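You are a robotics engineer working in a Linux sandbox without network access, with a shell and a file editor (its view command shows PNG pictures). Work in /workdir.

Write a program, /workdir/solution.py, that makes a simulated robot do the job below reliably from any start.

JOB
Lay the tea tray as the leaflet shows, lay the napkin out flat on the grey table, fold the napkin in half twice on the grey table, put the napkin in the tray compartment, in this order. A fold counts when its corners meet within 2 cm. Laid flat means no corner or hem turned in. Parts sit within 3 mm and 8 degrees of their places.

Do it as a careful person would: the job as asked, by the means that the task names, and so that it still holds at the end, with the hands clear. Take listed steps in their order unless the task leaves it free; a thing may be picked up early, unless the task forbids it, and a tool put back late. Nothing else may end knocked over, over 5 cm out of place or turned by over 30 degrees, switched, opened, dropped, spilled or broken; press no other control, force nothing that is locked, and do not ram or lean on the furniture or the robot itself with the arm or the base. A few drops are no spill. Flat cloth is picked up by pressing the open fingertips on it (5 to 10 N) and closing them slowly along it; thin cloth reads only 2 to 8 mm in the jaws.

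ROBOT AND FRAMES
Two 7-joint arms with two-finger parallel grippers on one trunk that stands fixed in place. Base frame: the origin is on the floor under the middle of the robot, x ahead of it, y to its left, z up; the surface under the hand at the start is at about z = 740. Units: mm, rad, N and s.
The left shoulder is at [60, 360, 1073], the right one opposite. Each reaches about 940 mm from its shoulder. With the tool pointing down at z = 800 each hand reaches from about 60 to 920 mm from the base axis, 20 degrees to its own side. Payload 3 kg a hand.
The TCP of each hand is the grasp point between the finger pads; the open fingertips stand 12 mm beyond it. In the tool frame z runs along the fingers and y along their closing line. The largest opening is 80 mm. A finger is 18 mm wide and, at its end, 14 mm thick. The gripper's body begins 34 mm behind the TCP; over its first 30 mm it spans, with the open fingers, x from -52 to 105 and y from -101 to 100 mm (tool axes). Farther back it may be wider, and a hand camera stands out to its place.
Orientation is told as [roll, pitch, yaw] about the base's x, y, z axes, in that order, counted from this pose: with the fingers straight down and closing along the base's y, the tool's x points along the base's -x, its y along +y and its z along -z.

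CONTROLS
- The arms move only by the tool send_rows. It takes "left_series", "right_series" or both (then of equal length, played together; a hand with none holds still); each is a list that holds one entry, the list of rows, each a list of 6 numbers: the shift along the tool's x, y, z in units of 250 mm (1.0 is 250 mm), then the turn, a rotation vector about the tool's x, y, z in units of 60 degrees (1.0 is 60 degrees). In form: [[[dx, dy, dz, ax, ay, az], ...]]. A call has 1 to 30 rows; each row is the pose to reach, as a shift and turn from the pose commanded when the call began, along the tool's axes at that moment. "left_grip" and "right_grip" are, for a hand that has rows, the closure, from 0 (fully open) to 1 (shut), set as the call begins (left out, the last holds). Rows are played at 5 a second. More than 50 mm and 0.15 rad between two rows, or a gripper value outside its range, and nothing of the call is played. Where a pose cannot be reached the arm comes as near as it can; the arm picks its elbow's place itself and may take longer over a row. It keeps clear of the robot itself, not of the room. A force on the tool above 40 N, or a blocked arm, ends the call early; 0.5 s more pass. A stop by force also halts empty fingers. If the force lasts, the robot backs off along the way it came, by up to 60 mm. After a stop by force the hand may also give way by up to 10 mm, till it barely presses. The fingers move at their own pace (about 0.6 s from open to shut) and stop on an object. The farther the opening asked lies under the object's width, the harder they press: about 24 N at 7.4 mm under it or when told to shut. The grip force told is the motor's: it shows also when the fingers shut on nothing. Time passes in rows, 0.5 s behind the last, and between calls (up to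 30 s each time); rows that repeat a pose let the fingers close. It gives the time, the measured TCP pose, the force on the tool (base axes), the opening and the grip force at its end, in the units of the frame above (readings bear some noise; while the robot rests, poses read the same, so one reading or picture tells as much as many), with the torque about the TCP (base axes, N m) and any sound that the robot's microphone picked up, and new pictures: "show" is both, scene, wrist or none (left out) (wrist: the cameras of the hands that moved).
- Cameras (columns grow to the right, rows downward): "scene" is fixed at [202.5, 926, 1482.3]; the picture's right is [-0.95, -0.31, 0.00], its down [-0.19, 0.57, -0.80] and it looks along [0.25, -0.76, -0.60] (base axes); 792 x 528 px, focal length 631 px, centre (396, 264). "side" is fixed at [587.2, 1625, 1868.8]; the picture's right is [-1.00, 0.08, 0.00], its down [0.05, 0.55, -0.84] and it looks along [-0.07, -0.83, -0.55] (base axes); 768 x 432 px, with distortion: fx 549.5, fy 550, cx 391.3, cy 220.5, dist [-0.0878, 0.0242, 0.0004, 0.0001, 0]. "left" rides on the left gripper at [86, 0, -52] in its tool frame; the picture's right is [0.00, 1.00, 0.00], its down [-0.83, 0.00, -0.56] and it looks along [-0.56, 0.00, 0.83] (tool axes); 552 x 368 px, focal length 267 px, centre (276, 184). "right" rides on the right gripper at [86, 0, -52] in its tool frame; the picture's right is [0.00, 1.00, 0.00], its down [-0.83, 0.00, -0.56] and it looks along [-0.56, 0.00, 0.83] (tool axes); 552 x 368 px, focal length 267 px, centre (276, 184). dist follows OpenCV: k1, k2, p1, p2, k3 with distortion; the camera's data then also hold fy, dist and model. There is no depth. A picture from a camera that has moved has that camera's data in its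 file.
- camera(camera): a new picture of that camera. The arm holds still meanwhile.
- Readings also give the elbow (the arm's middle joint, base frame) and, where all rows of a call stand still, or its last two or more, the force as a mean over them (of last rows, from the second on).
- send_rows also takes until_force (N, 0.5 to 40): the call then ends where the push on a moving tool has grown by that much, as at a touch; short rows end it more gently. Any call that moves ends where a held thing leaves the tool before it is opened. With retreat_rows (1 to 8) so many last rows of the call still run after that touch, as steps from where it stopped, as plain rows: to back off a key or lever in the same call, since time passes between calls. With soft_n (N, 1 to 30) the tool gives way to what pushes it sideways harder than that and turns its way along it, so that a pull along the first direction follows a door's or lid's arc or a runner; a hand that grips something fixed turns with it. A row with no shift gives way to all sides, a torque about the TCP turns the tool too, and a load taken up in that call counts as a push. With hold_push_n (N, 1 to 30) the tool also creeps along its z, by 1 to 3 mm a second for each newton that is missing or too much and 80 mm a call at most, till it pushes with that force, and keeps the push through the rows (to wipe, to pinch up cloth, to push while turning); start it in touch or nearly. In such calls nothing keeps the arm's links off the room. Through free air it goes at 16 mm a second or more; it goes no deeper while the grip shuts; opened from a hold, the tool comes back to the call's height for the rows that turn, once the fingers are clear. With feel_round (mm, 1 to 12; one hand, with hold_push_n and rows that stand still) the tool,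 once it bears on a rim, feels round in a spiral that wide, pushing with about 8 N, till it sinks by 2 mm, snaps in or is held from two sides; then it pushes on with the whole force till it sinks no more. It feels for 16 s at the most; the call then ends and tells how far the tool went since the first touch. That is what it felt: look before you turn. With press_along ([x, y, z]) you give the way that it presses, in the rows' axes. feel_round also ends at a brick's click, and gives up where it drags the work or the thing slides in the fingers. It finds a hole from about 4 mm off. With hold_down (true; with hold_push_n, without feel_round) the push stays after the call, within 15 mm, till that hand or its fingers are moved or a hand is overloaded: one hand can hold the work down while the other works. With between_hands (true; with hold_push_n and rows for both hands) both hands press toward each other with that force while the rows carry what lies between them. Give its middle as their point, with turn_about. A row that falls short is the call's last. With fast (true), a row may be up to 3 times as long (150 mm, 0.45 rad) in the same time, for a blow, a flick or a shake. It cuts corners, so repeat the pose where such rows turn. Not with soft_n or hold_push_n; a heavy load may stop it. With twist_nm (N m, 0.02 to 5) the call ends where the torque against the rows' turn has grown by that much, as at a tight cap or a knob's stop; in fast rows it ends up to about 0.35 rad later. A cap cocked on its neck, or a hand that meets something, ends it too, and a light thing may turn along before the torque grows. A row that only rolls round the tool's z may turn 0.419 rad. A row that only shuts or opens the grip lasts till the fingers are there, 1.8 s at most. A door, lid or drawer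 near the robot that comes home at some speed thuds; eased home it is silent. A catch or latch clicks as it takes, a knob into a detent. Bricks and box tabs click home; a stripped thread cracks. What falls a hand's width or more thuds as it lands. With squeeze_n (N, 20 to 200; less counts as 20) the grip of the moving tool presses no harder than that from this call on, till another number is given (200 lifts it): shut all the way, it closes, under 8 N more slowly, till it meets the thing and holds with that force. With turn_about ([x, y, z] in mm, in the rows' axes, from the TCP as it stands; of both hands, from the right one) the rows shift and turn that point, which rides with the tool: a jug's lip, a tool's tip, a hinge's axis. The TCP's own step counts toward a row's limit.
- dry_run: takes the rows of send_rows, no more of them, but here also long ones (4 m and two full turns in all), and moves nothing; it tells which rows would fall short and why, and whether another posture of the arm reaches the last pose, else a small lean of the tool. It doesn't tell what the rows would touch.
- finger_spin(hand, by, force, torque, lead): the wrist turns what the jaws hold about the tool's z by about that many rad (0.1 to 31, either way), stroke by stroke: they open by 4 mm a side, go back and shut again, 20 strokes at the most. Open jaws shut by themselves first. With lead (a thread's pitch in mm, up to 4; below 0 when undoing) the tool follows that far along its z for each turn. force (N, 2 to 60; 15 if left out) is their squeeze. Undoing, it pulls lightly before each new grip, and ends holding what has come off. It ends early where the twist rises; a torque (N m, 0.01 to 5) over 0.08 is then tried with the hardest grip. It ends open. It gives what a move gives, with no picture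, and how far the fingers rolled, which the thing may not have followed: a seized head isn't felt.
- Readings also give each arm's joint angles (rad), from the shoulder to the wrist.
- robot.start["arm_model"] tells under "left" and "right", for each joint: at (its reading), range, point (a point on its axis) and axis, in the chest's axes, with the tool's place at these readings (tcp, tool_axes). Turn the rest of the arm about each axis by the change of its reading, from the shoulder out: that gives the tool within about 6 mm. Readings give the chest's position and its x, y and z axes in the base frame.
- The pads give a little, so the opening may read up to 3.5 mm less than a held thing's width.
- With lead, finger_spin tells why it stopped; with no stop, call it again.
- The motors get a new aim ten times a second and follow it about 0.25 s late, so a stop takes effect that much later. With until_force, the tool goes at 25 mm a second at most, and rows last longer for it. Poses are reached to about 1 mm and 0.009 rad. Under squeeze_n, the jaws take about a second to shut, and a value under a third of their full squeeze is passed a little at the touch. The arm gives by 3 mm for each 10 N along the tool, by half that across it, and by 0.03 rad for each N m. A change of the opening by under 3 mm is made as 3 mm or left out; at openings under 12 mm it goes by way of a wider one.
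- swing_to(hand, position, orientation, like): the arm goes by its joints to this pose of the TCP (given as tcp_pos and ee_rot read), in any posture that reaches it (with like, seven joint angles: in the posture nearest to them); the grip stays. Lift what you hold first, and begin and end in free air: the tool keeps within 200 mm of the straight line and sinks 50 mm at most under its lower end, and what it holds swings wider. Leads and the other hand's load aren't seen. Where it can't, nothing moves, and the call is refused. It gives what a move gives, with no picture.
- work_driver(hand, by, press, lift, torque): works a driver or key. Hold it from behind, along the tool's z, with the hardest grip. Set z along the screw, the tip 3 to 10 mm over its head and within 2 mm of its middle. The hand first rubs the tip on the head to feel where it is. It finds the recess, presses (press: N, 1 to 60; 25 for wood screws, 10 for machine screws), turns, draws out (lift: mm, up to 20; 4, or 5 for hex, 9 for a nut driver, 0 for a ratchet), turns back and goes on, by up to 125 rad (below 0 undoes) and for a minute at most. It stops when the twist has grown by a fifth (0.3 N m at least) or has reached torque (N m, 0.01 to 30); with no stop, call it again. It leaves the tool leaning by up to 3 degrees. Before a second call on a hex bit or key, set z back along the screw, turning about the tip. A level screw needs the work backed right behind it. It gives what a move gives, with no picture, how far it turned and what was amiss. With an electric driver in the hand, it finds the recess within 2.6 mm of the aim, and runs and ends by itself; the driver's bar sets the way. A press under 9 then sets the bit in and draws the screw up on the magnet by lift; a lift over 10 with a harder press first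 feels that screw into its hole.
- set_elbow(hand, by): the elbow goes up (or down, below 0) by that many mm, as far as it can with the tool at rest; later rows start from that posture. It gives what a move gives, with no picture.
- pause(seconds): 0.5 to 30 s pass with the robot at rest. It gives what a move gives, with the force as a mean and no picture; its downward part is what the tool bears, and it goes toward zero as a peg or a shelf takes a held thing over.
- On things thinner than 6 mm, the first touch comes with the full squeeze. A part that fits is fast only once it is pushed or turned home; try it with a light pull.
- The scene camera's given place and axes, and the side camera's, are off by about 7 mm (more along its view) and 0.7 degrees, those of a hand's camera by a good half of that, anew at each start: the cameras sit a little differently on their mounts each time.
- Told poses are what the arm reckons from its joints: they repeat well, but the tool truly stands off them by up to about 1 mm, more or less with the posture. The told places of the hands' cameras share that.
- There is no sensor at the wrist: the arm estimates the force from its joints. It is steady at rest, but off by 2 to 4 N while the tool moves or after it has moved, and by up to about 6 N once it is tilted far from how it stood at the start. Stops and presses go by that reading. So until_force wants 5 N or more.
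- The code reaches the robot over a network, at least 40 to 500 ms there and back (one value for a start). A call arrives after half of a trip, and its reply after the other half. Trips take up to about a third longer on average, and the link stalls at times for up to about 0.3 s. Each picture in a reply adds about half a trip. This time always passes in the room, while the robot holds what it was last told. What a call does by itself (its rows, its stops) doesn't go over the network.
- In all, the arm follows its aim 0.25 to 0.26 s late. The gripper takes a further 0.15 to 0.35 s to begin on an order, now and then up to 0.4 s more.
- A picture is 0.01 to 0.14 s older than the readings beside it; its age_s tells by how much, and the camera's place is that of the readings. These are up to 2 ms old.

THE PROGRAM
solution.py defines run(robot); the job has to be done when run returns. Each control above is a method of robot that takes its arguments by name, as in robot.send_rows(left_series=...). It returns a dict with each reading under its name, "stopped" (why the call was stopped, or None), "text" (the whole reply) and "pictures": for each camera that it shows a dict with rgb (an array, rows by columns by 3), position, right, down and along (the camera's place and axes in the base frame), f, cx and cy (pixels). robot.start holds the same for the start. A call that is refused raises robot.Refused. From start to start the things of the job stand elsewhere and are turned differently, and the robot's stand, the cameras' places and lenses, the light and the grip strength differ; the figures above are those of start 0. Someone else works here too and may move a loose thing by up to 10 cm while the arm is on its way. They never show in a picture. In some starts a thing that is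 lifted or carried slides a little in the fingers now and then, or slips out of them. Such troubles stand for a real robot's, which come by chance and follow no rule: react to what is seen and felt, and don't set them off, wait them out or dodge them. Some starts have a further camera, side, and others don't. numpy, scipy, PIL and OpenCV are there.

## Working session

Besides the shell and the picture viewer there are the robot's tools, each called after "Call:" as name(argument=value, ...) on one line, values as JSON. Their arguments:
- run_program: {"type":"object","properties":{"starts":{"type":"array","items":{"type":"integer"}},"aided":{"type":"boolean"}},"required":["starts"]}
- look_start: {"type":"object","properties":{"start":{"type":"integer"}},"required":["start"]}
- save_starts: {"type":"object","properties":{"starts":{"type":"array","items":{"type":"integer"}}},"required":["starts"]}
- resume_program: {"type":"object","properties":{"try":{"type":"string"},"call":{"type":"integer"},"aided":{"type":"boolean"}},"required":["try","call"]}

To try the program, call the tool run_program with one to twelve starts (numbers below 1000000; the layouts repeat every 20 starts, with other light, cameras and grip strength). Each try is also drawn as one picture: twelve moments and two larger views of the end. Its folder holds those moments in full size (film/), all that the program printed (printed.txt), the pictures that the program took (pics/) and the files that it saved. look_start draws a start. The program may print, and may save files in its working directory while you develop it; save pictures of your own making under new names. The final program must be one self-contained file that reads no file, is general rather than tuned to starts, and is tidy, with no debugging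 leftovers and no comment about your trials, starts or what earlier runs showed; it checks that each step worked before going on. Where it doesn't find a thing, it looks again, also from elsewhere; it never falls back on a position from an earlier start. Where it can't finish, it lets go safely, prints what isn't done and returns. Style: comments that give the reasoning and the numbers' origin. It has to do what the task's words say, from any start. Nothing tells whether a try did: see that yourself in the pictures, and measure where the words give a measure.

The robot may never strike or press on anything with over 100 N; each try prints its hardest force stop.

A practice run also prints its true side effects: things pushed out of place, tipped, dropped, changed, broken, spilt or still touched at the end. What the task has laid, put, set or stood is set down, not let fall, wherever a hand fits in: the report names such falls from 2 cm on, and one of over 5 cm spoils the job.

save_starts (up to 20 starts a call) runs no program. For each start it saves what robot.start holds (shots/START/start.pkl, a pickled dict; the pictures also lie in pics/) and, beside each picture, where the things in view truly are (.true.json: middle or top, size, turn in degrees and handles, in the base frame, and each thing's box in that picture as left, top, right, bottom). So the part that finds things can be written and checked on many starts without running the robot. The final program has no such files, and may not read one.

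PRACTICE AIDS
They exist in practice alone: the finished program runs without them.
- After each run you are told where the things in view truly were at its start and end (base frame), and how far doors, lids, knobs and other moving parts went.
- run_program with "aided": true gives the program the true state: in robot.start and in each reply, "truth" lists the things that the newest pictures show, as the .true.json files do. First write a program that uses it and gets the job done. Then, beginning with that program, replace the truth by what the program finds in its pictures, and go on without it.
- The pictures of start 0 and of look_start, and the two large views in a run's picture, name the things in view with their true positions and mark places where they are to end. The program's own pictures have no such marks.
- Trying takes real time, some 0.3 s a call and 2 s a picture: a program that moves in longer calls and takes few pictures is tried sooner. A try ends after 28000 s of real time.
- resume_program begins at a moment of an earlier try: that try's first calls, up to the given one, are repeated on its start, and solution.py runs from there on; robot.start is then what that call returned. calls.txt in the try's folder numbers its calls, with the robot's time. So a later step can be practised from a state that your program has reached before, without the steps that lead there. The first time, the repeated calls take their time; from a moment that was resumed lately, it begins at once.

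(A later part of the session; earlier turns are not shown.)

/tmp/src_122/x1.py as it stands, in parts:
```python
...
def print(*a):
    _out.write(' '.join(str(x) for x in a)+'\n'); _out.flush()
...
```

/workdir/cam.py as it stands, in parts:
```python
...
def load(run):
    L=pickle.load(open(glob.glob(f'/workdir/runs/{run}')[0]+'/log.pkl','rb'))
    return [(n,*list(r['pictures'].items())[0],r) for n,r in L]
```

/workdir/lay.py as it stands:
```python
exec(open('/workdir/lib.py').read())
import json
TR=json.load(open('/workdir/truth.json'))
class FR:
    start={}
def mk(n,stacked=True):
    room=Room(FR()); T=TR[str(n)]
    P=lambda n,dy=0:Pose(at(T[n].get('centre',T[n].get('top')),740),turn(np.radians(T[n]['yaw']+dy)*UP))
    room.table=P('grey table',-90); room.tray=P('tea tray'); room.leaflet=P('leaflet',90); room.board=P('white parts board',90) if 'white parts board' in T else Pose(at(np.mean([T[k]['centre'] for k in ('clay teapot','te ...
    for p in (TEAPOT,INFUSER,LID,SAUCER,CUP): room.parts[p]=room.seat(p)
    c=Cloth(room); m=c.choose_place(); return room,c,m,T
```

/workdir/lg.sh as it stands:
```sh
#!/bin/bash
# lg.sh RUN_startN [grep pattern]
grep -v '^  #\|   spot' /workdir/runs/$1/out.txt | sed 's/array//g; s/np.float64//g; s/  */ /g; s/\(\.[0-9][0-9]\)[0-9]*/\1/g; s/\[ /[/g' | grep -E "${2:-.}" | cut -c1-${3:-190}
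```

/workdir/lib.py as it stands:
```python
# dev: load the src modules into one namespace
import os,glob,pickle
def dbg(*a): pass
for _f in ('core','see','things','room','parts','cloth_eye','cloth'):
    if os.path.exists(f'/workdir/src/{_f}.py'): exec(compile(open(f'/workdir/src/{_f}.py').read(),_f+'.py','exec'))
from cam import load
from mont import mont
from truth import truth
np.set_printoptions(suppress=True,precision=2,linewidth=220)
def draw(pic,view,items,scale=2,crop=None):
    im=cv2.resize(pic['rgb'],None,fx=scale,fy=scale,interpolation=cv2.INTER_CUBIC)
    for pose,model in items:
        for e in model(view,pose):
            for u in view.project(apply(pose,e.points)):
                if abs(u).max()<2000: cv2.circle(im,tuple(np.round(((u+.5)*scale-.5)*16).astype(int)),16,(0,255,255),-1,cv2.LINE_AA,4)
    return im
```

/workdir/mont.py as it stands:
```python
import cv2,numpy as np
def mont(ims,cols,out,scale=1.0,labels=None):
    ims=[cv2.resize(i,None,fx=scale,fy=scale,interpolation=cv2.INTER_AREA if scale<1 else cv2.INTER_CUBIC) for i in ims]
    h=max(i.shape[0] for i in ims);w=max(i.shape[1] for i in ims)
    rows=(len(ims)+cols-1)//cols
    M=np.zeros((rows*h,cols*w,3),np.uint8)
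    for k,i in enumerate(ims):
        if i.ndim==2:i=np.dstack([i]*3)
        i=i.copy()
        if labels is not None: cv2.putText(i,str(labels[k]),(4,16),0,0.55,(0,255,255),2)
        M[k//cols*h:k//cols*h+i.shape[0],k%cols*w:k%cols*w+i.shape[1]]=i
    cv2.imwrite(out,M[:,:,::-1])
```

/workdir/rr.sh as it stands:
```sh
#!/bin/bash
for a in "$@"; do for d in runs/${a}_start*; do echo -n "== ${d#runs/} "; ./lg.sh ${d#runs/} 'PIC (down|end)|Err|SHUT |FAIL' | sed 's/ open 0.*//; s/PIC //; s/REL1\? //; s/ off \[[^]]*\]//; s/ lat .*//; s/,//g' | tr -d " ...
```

```bash
cd /workdir; cat rp.py; cat tops.py; cat shown.py; for n in 22 34 37 38 33; do echo "== $n"; grep -E '^SEE|^DO' runs/123_start$n/out.txt | awk '/^SEE/{printf "%s:%.2f ",$2,$6} /^DO/{printf "%s%s | ", substr($2,1,4), ($2=="lay_anew")?$3 $4:""}'; echo; done
```

```text
exec(open('/workdir/lay.py').read())
import re
NAMES={TEAPOT:'clay teapot',INFUSER:'tea infuser',LID:'teapot lid',SAUCER:'cup saucer',CUP:'tea cup'}
PARTS={p.name:p for p in NAMES}
class Rp:
    def __init__(s,run,n):
        s.d=f'/workdir/runs/{run}_start{n}'; s.out=open(s.d+'/out.txt').read()
        s.L={int(a.split()[0][1:]):b for a,b in pickle.load(open(s.d+'/log.pkl','rb'))}
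        room=s.room=Room(FR()); T=s.T=TR[str(n%20)]
        P=lambda n,dy=0:Pose(at(T[n].get('centre',T[n].get('top')),740),turn(np.radians(T[n]['yaw']+dy)*UP))
        room.table=P('grey table',-90); room.tray=P('tea tray'); room.leaflet=P('leaflet',90)
        if 'white parts board' not in T: T['white parts board']=next(t for r in s.L.values() for t in r['truth'] or [] if t['name']=='white parts board')
        room.board=P('white parts board',90)
        for l in s.out.split('\n'):
            if l.startswith('MOUNT'): room.mount[l.split()[1]]=vec(*re.search(r'\[(.*?)\]',l).group(1).split())/[1,1,1,57,57,57]
    def view(s,k):
        (h,p),=s.L[k]['pictures'].items(); v=View(p,s.room.mount[h]).hide_fingers(s.L[k]['state'][h+'_width']); v.hide(s.room.leaflet_points()); return v
    def truth(s,k,name):
        for j in sorted(s.L,reverse=True):
            if j<=k:
                for t in s.L[j]['truth'] or []:
                    if t['name']==name: return t
    def events(s,word):
        cams=[]
        for l in s.out.split('\n'):
            if ' camera ' in l: cams.append(int(l.split()[0][1:]))
            if l.startswith(word): yield l,list(cams)
off=lambda *a:''
# tops.py RUN [starts] [sel] [scale] : ortho pictures of the napkin at every 'top' look -> v/a.jpg
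import sys,re
exec(open('/workdir/lib.py').read())
def mounts(d):
    m={}
    for l in open(d+'/out.txt'):
        if l.startswith('MOUNT'):
            m[l.split()[1]]=np.array([float(x) for x in re.search(r'\[(.*?)\]',l).group(1).split()])/[1,1,1,57,57,57]
    return m
def pairs(d):
    L=pickle.load(open(d+'/log.pkl','rb')); M=mounts(d); G={}
    for n,r in L:
        if ' top' in n:
            h,p=list(r['pictures'].items())[0]; t=[t for t in r['truth'] or [] if t['name']=='napkin']
            G.setdefault(n.split(' ',1)[1],[]).append((h,p,r['state'][h+'_width'],t[0] if t else None,n.split()[0]))
    return M,G
def views_of(M,g): return [View(p,M.get(h,np.zeros(6))).hide_fingers(w) for h,p,w,t,n in g]
if __name__=='__main__':
    run=sys.argv[1]; D=sorted(glob.glob(f'/workdir/runs/{run}_start*'),key=lambda d:int(d.split('start')[1]))
    if len(sys.argv)>2 and sys.argv[2]: D=[f'/workdir/runs/{run}_start{s}' for s in sys.argv[2].split(',')]
    sel=sys.argv[3] if len(sys.argv)>3 and sys.argv[3] else ':'; sc=float(sys.argv[4]) if len(sys.argv)>4 else 0.55
    rows=[]
    for d in D:
        M,G=pairs(d); row=[]
        for tag,g in eval('list(G.items())['+sel+']'):
            V=views_of(M,g); t=g[0][3] or g[-1][3]
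            big=Chart(vec(500,50),vec(300,450),6.); m=big.points[big.share(V,'yellow',741)>.9]
            mid=np.median(m,0) if len(m) else vec(450,100)
            if t: mid=(vec(*t['corners']).mean(0))[:2] if 'corners' in t else vec(*t['centre'])[:2]
            ch=Chart(mid,vec(215,215),1/sc); ims=[]
            for v in V:
                px=v.project(at(ch.points,741)).astype(np.float32); ims.append(cv2.remap(v.picture['rgb'],px[...,0],px[...,1],cv2.INTER_CUBIC))
            im=np.ascontiguousarray(np.clip(ims[-1]*(150/np.percentile(ims[-1][...,2],85)),0,255).astype(np.uint8)[::-1,::-1]); N=int(430*sc); im=im[:N,:N].copy()
            if t:
                for k,c in enumerate(t['own_corners']):
                    u=((mid-c[:2]+215)*sc)[::-1].astype(int); cv2.circle(im,tuple(u),2,(255,0,0),-1); cv2.putText(im,str(k)+('^%d'%(c[2]-741) if c[2]>744 else ''),tuple(u+3),0,.35,(200,0,0),1)
            cv2.putText(im,d.split('start')[1]+g[-1][4]+' '+tag[3:]+(' %.2f'%t['lies_open'] if t else ''),(2,11),0,.4,(0,255,255),1)
            row.append(im)
        rows.append(row)
    cols=int(sys.argv[5]) if len(sys.argv)>5 else 0
    if cols: f=sum(rows,[]); rows=[f[i:i+cols] for i in range(0,len(f),cols)]
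    n=max(map(len,rows)); z=np.zeros((N,N,3),np.uint8)
    cv2.imwrite('/workdir/v/a.jpg',np.vstack([np.hstack(r+[z]*(n-len(r))) for r in rows])[...,::-1],[1,88])
# shown.py COLS SCALE RUN_startN:call,call ...  -> v/a.jpg   (pictures by call number)
import sys,pickle
from mont import *
ims=[];lab=[]
for a in sys.argv[3:]:
    run,calls=a.split(':'); L=pickle.load(open('/workdir/runs/'+run.replace('_','_start')+'/log.pkl','rb'))
    for c in calls.split(','):
        for n,r in L:
            k=int(n.split()[0][1:])
            if c[0].isalpha():
                if not n.split(' ',1)[1].startswith(c): continue
                c0=True
            else: c0=False
            if c0 or ('-' in c and int(c.split('-')[0])<=k<=int(c.split('-')[1])) or ('-' not in c and k==int(c)):
                cam,p=list(r['pictures'].items())[0];im=p['rgb']
                im=im[::-1,::-1] if cam in('left','right') else cv2.resize(im,(552,368),interpolation=cv2.INTER_AREA)
                ims.append(np.ascontiguousarray(im));lab.append(f'{run} {cam} {n}')
mont(ims,int(sys.argv[1]),'v/a.jpg',float(sys.argv[2]),lab)
== 22
0:0.25 drag | 1:0.52 drag | 2:0.62 drag | 3:0.72 drag | 4:0.85 lay_(2,1.5) | 5:0.83 drag | 6:0.86 drag | 7:0.85 drag | 8:0.87 drag | 9:0.90 drag | 10:0.90 skim | 11:0.89 drag | 12:0.96 skim | 13:0.93 drag | 14:0.99 scra | 15:1.02 drag | 16:1.02 twea | 17:1.00 lay_(2,1.5) | 18:0.70 drag | 19:0.80 drag | 20:0.81 drag | 21:0.80 drag | 22:0.85 drag | 23:0.84 drag | 24:0.85 scra | 25:0.94 scra | 26:0.81 drag | 27:0.94 skim | 28:0.95 lay_(2,1.5) | 29:0.85 drag | 30:0.98 scra | 31:0.97 drag | 32:1.00 skim | 33:1.00 skim | 34:0.99 drag | 35:1.00 lay_(2,1.5) | 36:0.81 drag | 37:0.80 drag | 38:0.79 drag | 39:0.81 drag | 40:0.80 lay_(2,1.5) | 41:0.70 drag | 42:0.84 drag | 43:0.83 drag |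 44:0.85 drag | 
== 34
0:0.27 drag | 1:0.39 drag | 2:0.63 drag | 3:0.75 drag | 4:0.89 lay_(2,1.5) | 5:0.87 drag | 6:0.96 drag | 7:1.00 skim | 8:1.00 drag | 9:1.00 lay_(3,0) | 10:0.85 drag | 11:0.96 drag | 12:0.99 skim | 13:0.99 skim | 14:0.93 drag | 15:1.01 twea | 16:1.00 skim | 17:1.00 twea | 18:0.98 lay_(2,1.5) | 19:0.78 drag | 20:0.95 skim | 21:0.91 drag | 22:0.97 skim | 23:0.97 drag | 24:0.96 drag | 25:0.98 skim | 26:0.98 lay_(3,0) | 27:0.72 drag | 28:0.84 drag | 29:0.87 drag | 30:0.87 drag | 31:0.86 drag | 32:0.88 lay_(2,1.5) | 33:0.77 drag | 34:0.90 scra | 35:0.92 skim | 36:0.92 skim | 37:0.92 skim | 38:0.92 lay_(2,1.5) | 39:0.79 drag | 40:0.86 drag | 41:0.94 scra | 42:0.45 drag | 43:0.59 drag | 44:0.93 drag | 
== 37
0:0.26 drag | 1:0.39 drag | 2:0.76 lay_(1,1.1) | 3:0.71 drag | 4:0.78 drag | 5:0.81 drag | 6:0.85 drag | 7:0.93 scra | 8:0.68 drag | 9:0.75 drag | 10:1.00 drag | 11:1.00 skim | 12:1.00 lay_(1,-1.1) | 13:0.85 drag | 14:0.89 drag | 15:0.94 scra | 16:0.64 drag | 17:0.74 drag | 18:0.95 lay_(2,1.5) | 19:0.51 drag | 20:0.53 drag | 21:0.55 drag | 22:0.68 drag | 23:0.67 drag | 24:0.75 drag | 25:0.75 drag | 26:0.77 drag | 27:0.77 lay_(2,1.5) | 28:0.58 drag | 29:0.64 drag | 30:0.70 drag | 31:0.62 drag | 32:0.69 drag | 33:0.71 drag | 34:0.71 lay_(1,1.1) | 35:0.64 drag | 36:0.73 drag | 37:0.82 drag | 38:0.86 scra | 39:0.96 skim | 40:0.96 drag | 41:0.95 skim | 42:0.95 scra | 43:0.95 lay_(2,1.5) | 44:0.96 drag | 
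== 38
0:0.28 drag | 1:0.41 drag | 2:0.72 drag | 3:0.88 drag | 4:0.89 scra | 5:0.55 drag | 6:0.67 drag | 7:0.84 lay_(2,1.5) | 8:0.86 drag | 9:1.02 scra | 10:1.03 skim | 11:1.03 drag | 12:1.04 scra | 13:1.04 drag | 14:1.04 lay_(2,1.5) | 15:0.88 drag | 16:1.01 scra | 17:1.05 drag | 18:1.06 skim | 19:1.06 lay_(1,-1.1) | 20:0.83 drag | 21:0.89 drag | 22:0.90 drag | 23:0.90 skim | 24:0.89 drag | 25:0.91 skim | 26:0.91 drag | 27:0.93 skim | 28:0.92 scra | 29:0.92 skim | 30:0.92 lay_(2,1.5) | 31:0.68 drag | 32:0.73 drag | 33:0.73 drag | 34:0.69 drag | 35:0.74 drag | 36:0.75 drag | 37:0.75 drag | 38:0.83 drag | 39:0.83 drag | 40:0.81 drag | 41:0.80 drag | 42:0.81 drag | 43:0.72 drag | 44:0.79 lay_(1,1.1) | 
== 33
0:0.26 drag | 1:0.39 drag | 2:0.56 drag | 3:0.79 drag | 4:0.95 scra | 5:1.02 drag | 6:1.02 twea | 7:0.99 lay_(1,1.1) | 8:0.84 drag | 9:0.97 drag | 10:0.99 scra | 11:0.62 drag | 12:0.88 drag | 13:1.02 scra | 14:0.94 drag | 15:1.03 lay_(1,-1.1) | 16:0.82 drag | 17:0.95 drag | 18:0.99 skim | 19:0.99 skim | 20:0.99 lay_(1,1.1) | 21:0.78 drag | 22:0.91 drag | 23:0.93 scra | 24:0.97 drag | 25:0.98 skim | 26:0.97 lay_(0,-1.5) | 27:0.85 drag | 28:0.99 drag | 29:1.03 skim | 30:1.03 skim | 31:1.03 lay_(1,1.1) | 32:0.83 drag | 33:0.96 scra | 34:0.99 scra | 35:0.94 drag | 36:0.98 drag | 37:1.02 38:0.53 39:0.27 
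```

View /workdir/start0/pics/000_side.png

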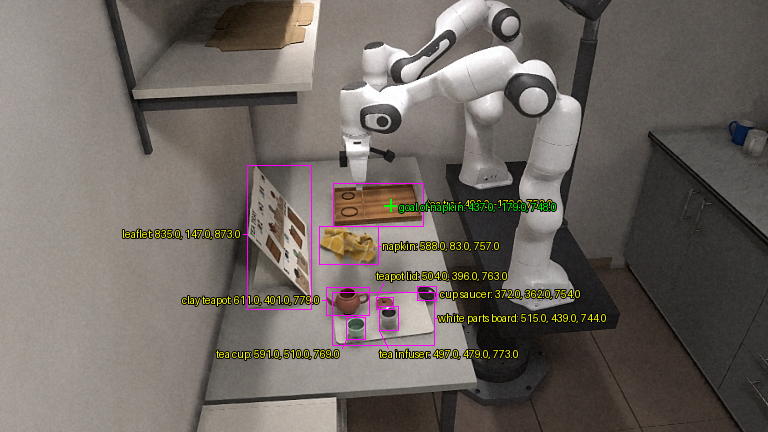

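```bash
cd /workdir; python3 - <<'E'
import json,numpy as np,cv2
c=json.load(open('start0/pics/000_side.json')); print({k:v for k,v in c.items() if k!='things'})
K=np.array([[c['f'],0,c['cx']],[0,c['fy'],c['cy']],[0,0,1]]) if 'f' in c else None
for px in [(447,164),(535,303),(616,301),(476,384),(416,159)]:
    u=cv2.undistortPoints(np.array([[px]],float),K,np.array(c['dist']))[0,0]
    d=np.array(c['right'])*u[0]+np.array(c['down'])*u[1]+np.array(c['along']); p=np.array(c['position']); print(px,(p+d*(740-p[2])/d[2]).round())
E
python3 tops.py 123 38,33 "4:20" 0.5 8
```

```text
{'position': [587.2, 1625.0, 1868.8], 'right': [-0.9965, 0.0836, 0.0], 'down': [0.0459, 0.5476, -0.8355], 'along': [-0.0698, -0.8325, -0.5495], 'f': 549.5, 'cx': 391.3, 'cy': 220.5, 'fy': 550.0, 'dist': [-0.0878, 0.0242, 0.0004, 0.0001, 0], 'model': 'radial', 'age_s': 0.049}
(447, 164) [ 159. -519.  740.]
(535, 303) [ 44. 409. 740.]
(616, 301) [-212.  425.  740.]
(476, 384) [289. 701. 740.]
(416, 159) [ 291. -579.  740.]
```

View /workdir/v/a.jpg

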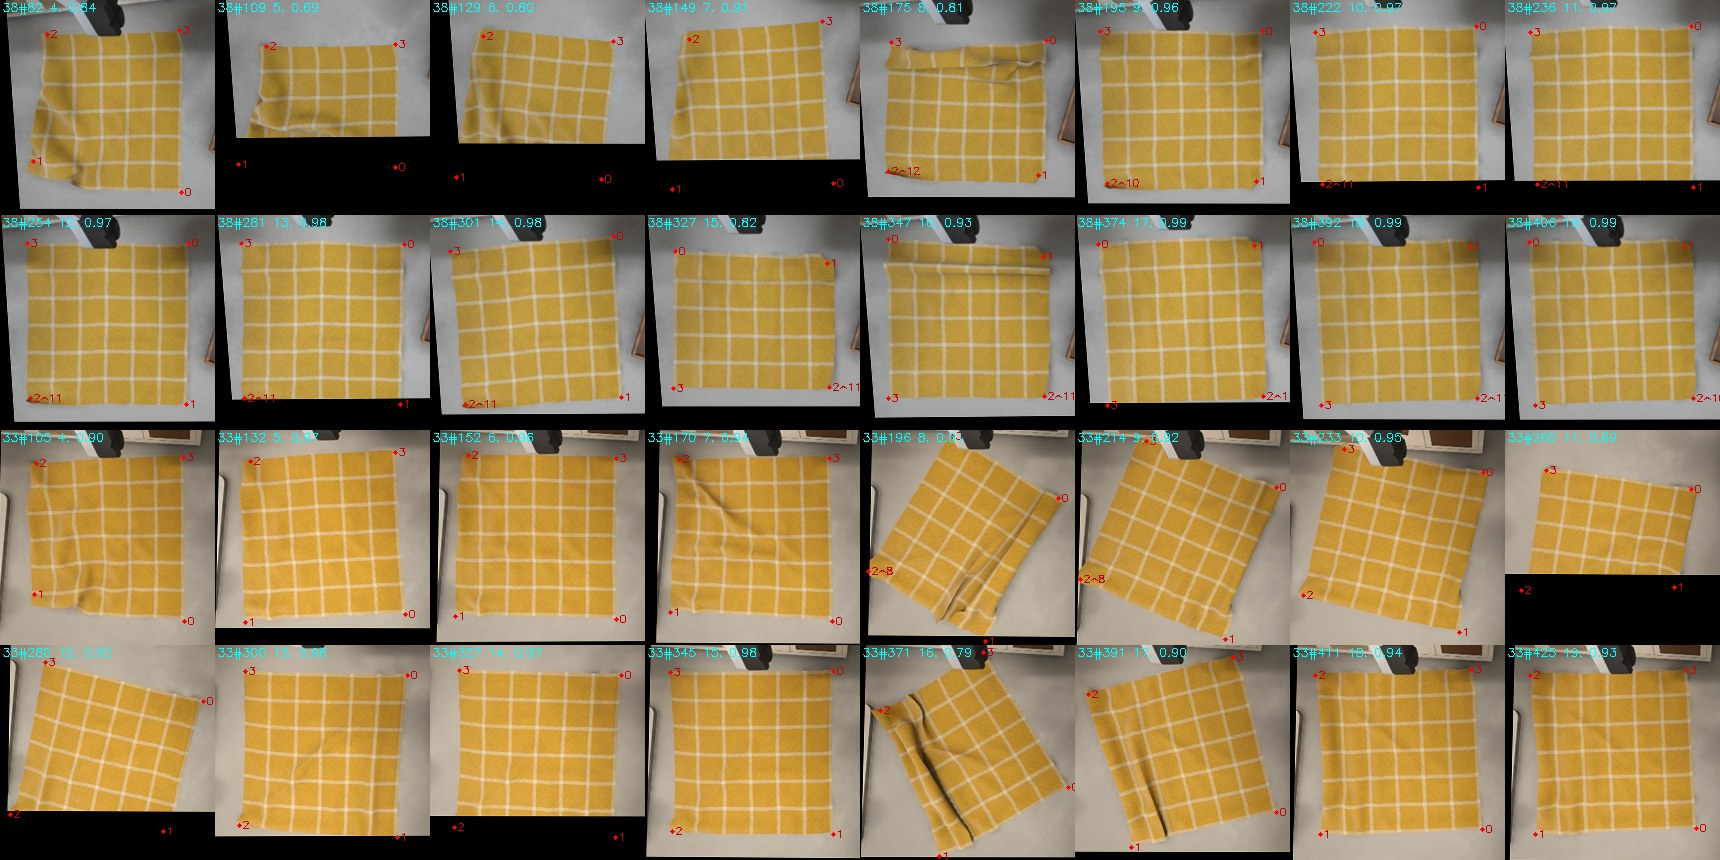

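```bash
cd /workdir
cat tipz.py; python3 tipz.py 6 60 123_13:shut 123_17:shut 123_18:shut 123_24:shut 123_4:shut 123_33:shut
```

```text
# tipz.py COLS HAND RUN_N:tag ... : zoom on the fingertips -> v/a.jpg
import sys,pickle
from mont import *
ims=[];lab=[]
for a in sys.argv[3:]:
    run,calls=a.split(':'); L=pickle.load(open('/workdir/runs/'+run.replace('_','_start')+'/log.pkl','rb'))
    for n,r in L:
        cam,p=list(r['pictures'].items())[0]
        if cam[0] in sys.argv[2] and n.split(' ',1)[1].startswith(tuple(calls.split(','))):
            im=np.ascontiguousarray(p['rgb'][228:368,276-105:276+105][::-1,::-1]); im=np.clip(im*(230./np.percentile(im,99)),0,255).astype(np.uint8)
            ims.append(cv2.resize(im,(480,320),interpolation=cv2.INTER_CUBIC));lab.append(f'{run} {cam[0]} {n} w{r["state"][cam+"_width"]}')
mont(ims,int(sys.argv[1]),'v/a.jpg',0.8,lab)Traceback (most recent call last):
  File "/workdir/tipz.py", line 12, in <module>
    mont(ims,int(sys.argv[1]),'v/a.jpg',0.8,lab)
    ~~~~^^^^^^^^^^^^^^^^^^^^^^^^^^^^^^^^^^^^^^^^
  File "/workdir/mont.py", line 4, in mont
    h=max(i.shape[0] for i in ims);w=max(i.shape[1] for i in ims)
ValueError: max() iterable argument is empty
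```

View /workdir/v/a.jpg

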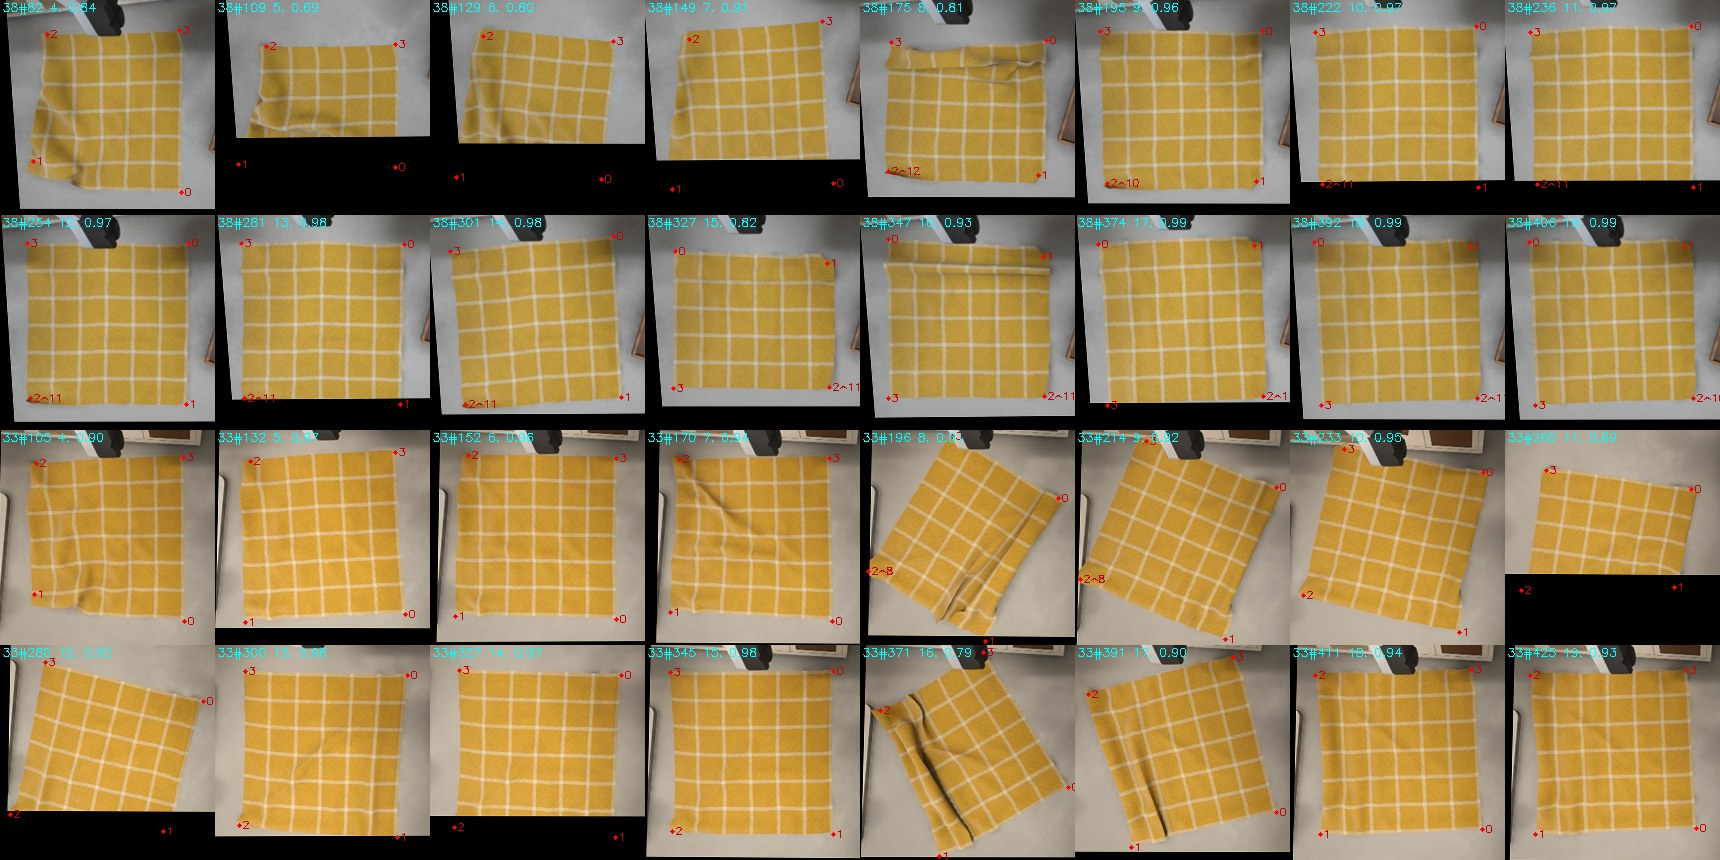

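```bash
cd /workdir; cat > seq.py <<'E'
# seq.py COLS SCALE HAND AFTERWORD RUN starts tags : tagged pictures after the first line beginning with AFTERWORD (and before the next section) -> v/a.jpg
import sys,pickle,re
from mont import *
cols,sc,hand,word,run,starts,tags=sys.argv[1:8]; ims=[];lab=[]
for s in starts.split(','):
    d=f'/workdir/runs/{run}_start{s}'; n=0; lo=None; hi=10**9
    for l in open(d+'/out.txt'):
        if l.startswith('  #'): n=int(l.split()[0][1:])
        elif lo is None and l.startswith(word): lo=n
        elif lo is not None and l.startswith(('FOLD','STOW')): hi=n; break
    for nm,r in pickle.load(open(d+'/log.pkl','rb')):
        cam,p=list(r['pictures'].items())[0]; k=int(nm.split()[0][1:])
        if lo is not None and lo<k<=hi and cam[0] in hand and nm.split(' ',1)[1].startswith(tuple(tags.split(','))):
            im=p['rgb'][::-1,::-1] if cam in('left','right') else cv2.resize(p['rgb'],(552,368)); im=im[:260,76:476] if len(sys.argv)>8 else im
            ims.append(np.ascontiguousarray(np.clip(im*(235./np.percentile(im,99)),0,255).astype(np.uint8))); lab.append(f'{s} {cam[0]} {nm}')
mont(ims,int(cols),'v/a.jpg',float(sc),lab)
E
python3 seq.py 5 0.8 r "FOLD 2" 123 13,17,18,24,4 shut,lift,hang,down,open crop && echo ok
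```

```text
ok
```

View /workdir/v/a.jpg

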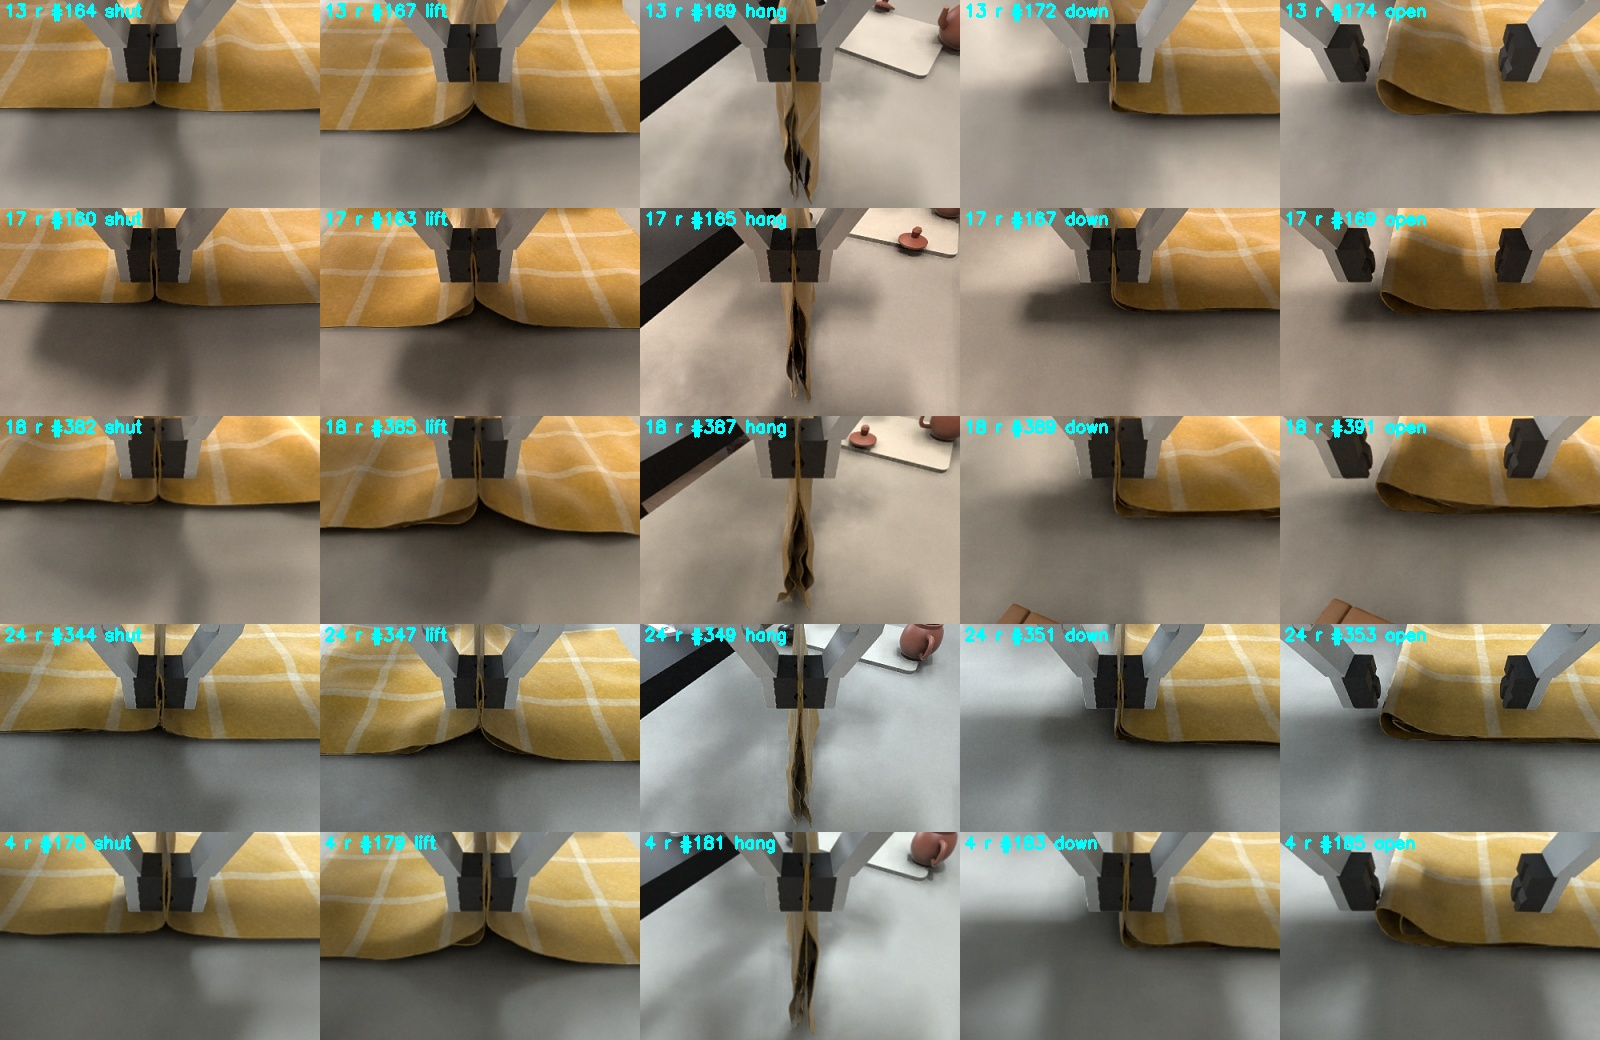

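```bash
cd /workdir; for n in 13 17 18 24 4 33; do echo "== $n"; ./lg.sh 123_start$n '^PIC|^FOLD|^STOW|^REL' | sed -n '/FOLD 2/,/STOW/p' | grep -v shut| sed 's/ open 0.*//'; done; for n in 2 14; do grep -B3 'do not get down' runs/123_start$n/out.txt | head -4 | cut -c1-420; done
```

```text
== 13
FOLD 2 lean [(0.36), (0.0)] 20 len 137
PIC lift w 2.3 REL1 [0, 0] [-10, 10]
PIC hang w 2.3 HANG [167, 171, 158, 160]
PIC down w 2.3 REL back [1, 13, -1, -13] side [-2, -9, 8, 3] max 28 top 776
PIC open w 59.9 REL back [1, 13, -1, -13] side [-2, -9, 8, 3] max 28 top 764
REL back [1, 13, -1, -13] side [-2, -9, 8, 3] max 28 top 764
STOW 0.13 ['right']
== 17
FOLD 2 lean [(0.28), (0.0)] 20 len 137
PIC lift w 2.6 REL1 [8, 3] [-8, 16]
PIC hang w 2.6 HANG [176, 172, 161, 160]
PIC down w 2.6 REL back [8, 7, -1, -14] side [-6, -8, 10, 4] max 25 top 776
PIC open w 59.6 REL back [8, 7, -1, -14] side [-6, -8, 10, 4] max 25 top 765
REL back [8, 7, -1, -14] side [-6, -8, 10, 4] max 25 top 765
STOW -1.34 ['right']
== 18
FOLD 2 lean [(0.36), (0.0)] 20 len 143
PIC lift w 2.7 REL1 [8, 0] [1, 5]
PIC hang w 2.7 HANG [173, 156, 157, 159]
PIC down w 2.7 REL back [14, -5, -2, -8] side [-9, 3, 4, 2] max 24 top 777
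PIC open w 60.2 REL back [14, -5, -2, -8] side [-10, 3, 5, 2] max 24 top 759
REL back [14, -5, -2, -8] side [-10, 3, 5, 2] max 24 top 759
STOW -0.40 ['right']
== 24
FOLD 2 lean [(0.36), (0.0)] 20 len 138
PIC lift w 2.7 REL1 [1, -2] [-2, 1]
PIC hang w 2.7 HANG [171, 169, 160, 163]
PIC down w 2.7 REL back [1, 5, 2, -9] side [0, -3, 3, 1] max 15 top 779
PIC open w 59.5 REL back [1, 5, 2, -9] side [0, -3, 2, 1] max 15 top 757
REL back [1, 5, 2, -9] side [0, -3, 2, 1] max 15 top 757
STOW 0.44 ['right']
== 4
FOLD 2 lean [(0.36), (0.0)] 20 len 136
PIC lift w 2.9 REL1 [6, 4] [4, 6]
PIC hang w 2.9 HANG [177, 161, 161, 163]
PIC down w 2.9 REL back [9, -3, 0, -6] side [-7, 0, 7, 1] max 17 top 781
PIC open w 60.5 REL back [9, -3, 0, -6] side [-7, 0, 7, 1] max 17 top 761
REL back [9, -3, 0, -6] side [-7, 0, 7, 1] max 17 top 756
STOW 0.43 ['right']
== 33
FOLD 2 lean [(0.36), (0.0)] 20 len 142
PIC lift w 2.7 REL1 [8, 8] [16, -9]
PIC hang w 2.7 HANG [168, 167, 165, 145]
PIC down w 2.7 REL back [3, 3, 5, -11] side [-7, -3, 1, 10] max 23 top 774
PIC open w 59.8 REL back [4, 3, 4, -11] side [-7, -3, 1, 10] max 24 top 755
REL back [4, 3, 4, -11] side [-7, -3, 1, 10] max 24 top 755
STOW 0.13 ['right']
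  #201 swing_to {'hand': 'right', 'like': [np.float64(0.6126872206246351), 0.3, 0.0, 2.0, 0.0, 0.8, np.float64(-1.4433587267393282)]}  R[555.8,-11.4,890.0][-0.0,0.0,2.06] w80.2 F[-0.6,-0.8,0.0] t359.9   rt491 
  #202 send_rows   R[555.3,-11.1,838.6][0.0,-0.01,2.06] w80.2 F[-1.3,-0.9,-0.4] t361.4   rt492 
  #203 send_rows {'right_grip': 0.4625, 'left_grip': 0.4625}  L[492.2,112.3,791.1][-0.0,-0.36,-1.08] w42.6 F[2.2,1.9,-1.9] R[556.7,-12.8,788.0][0.01,0.0,2.05] w42.9 F[1.5,-1.6,-0.9] t363.3 stopped in row 6 (left hand): the arm was blocked (arm near the other arm); the commanded pose is now the measured one  rt494 
FAILED the hands do not get down to the napkin
  #156 swing_to {'hand': 'right', 'like': [np.float64(0.6507341544793103), 0.3, 0.0, 2.0, 0.0, 0.8, np.float64(-1.6266561194718427)]}  R[549.8,13.0,889.8][0.0,0.0,2.28] w79.6 F[1.2,0.3,1.0] t290.5   rt352 
  #157 send_rows   R[549.2,12.4,838.5][-0.0,0.0,2.28] w79.6 F[0.5,0.4,0.8] t291.9   rt354 
  #158 send_rows {'right_grip': 0.4625, 'left_grip': 0.4625}  L[456.8,121.3,840.1][0.0,-0.36,-0.87] w42.6 F[-0.8,2.1,-0.7] R[549.2,12.3,838.4][0.0,0.0,2.28] w42.5 F[0.6,0.5,0.9] t293.3 stopped in row 4 (left hand): the arm was blocked (arm near the other arm); the commanded pose is now the measured one  rt355 
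FAILED the hands do not get down to the napkin
```

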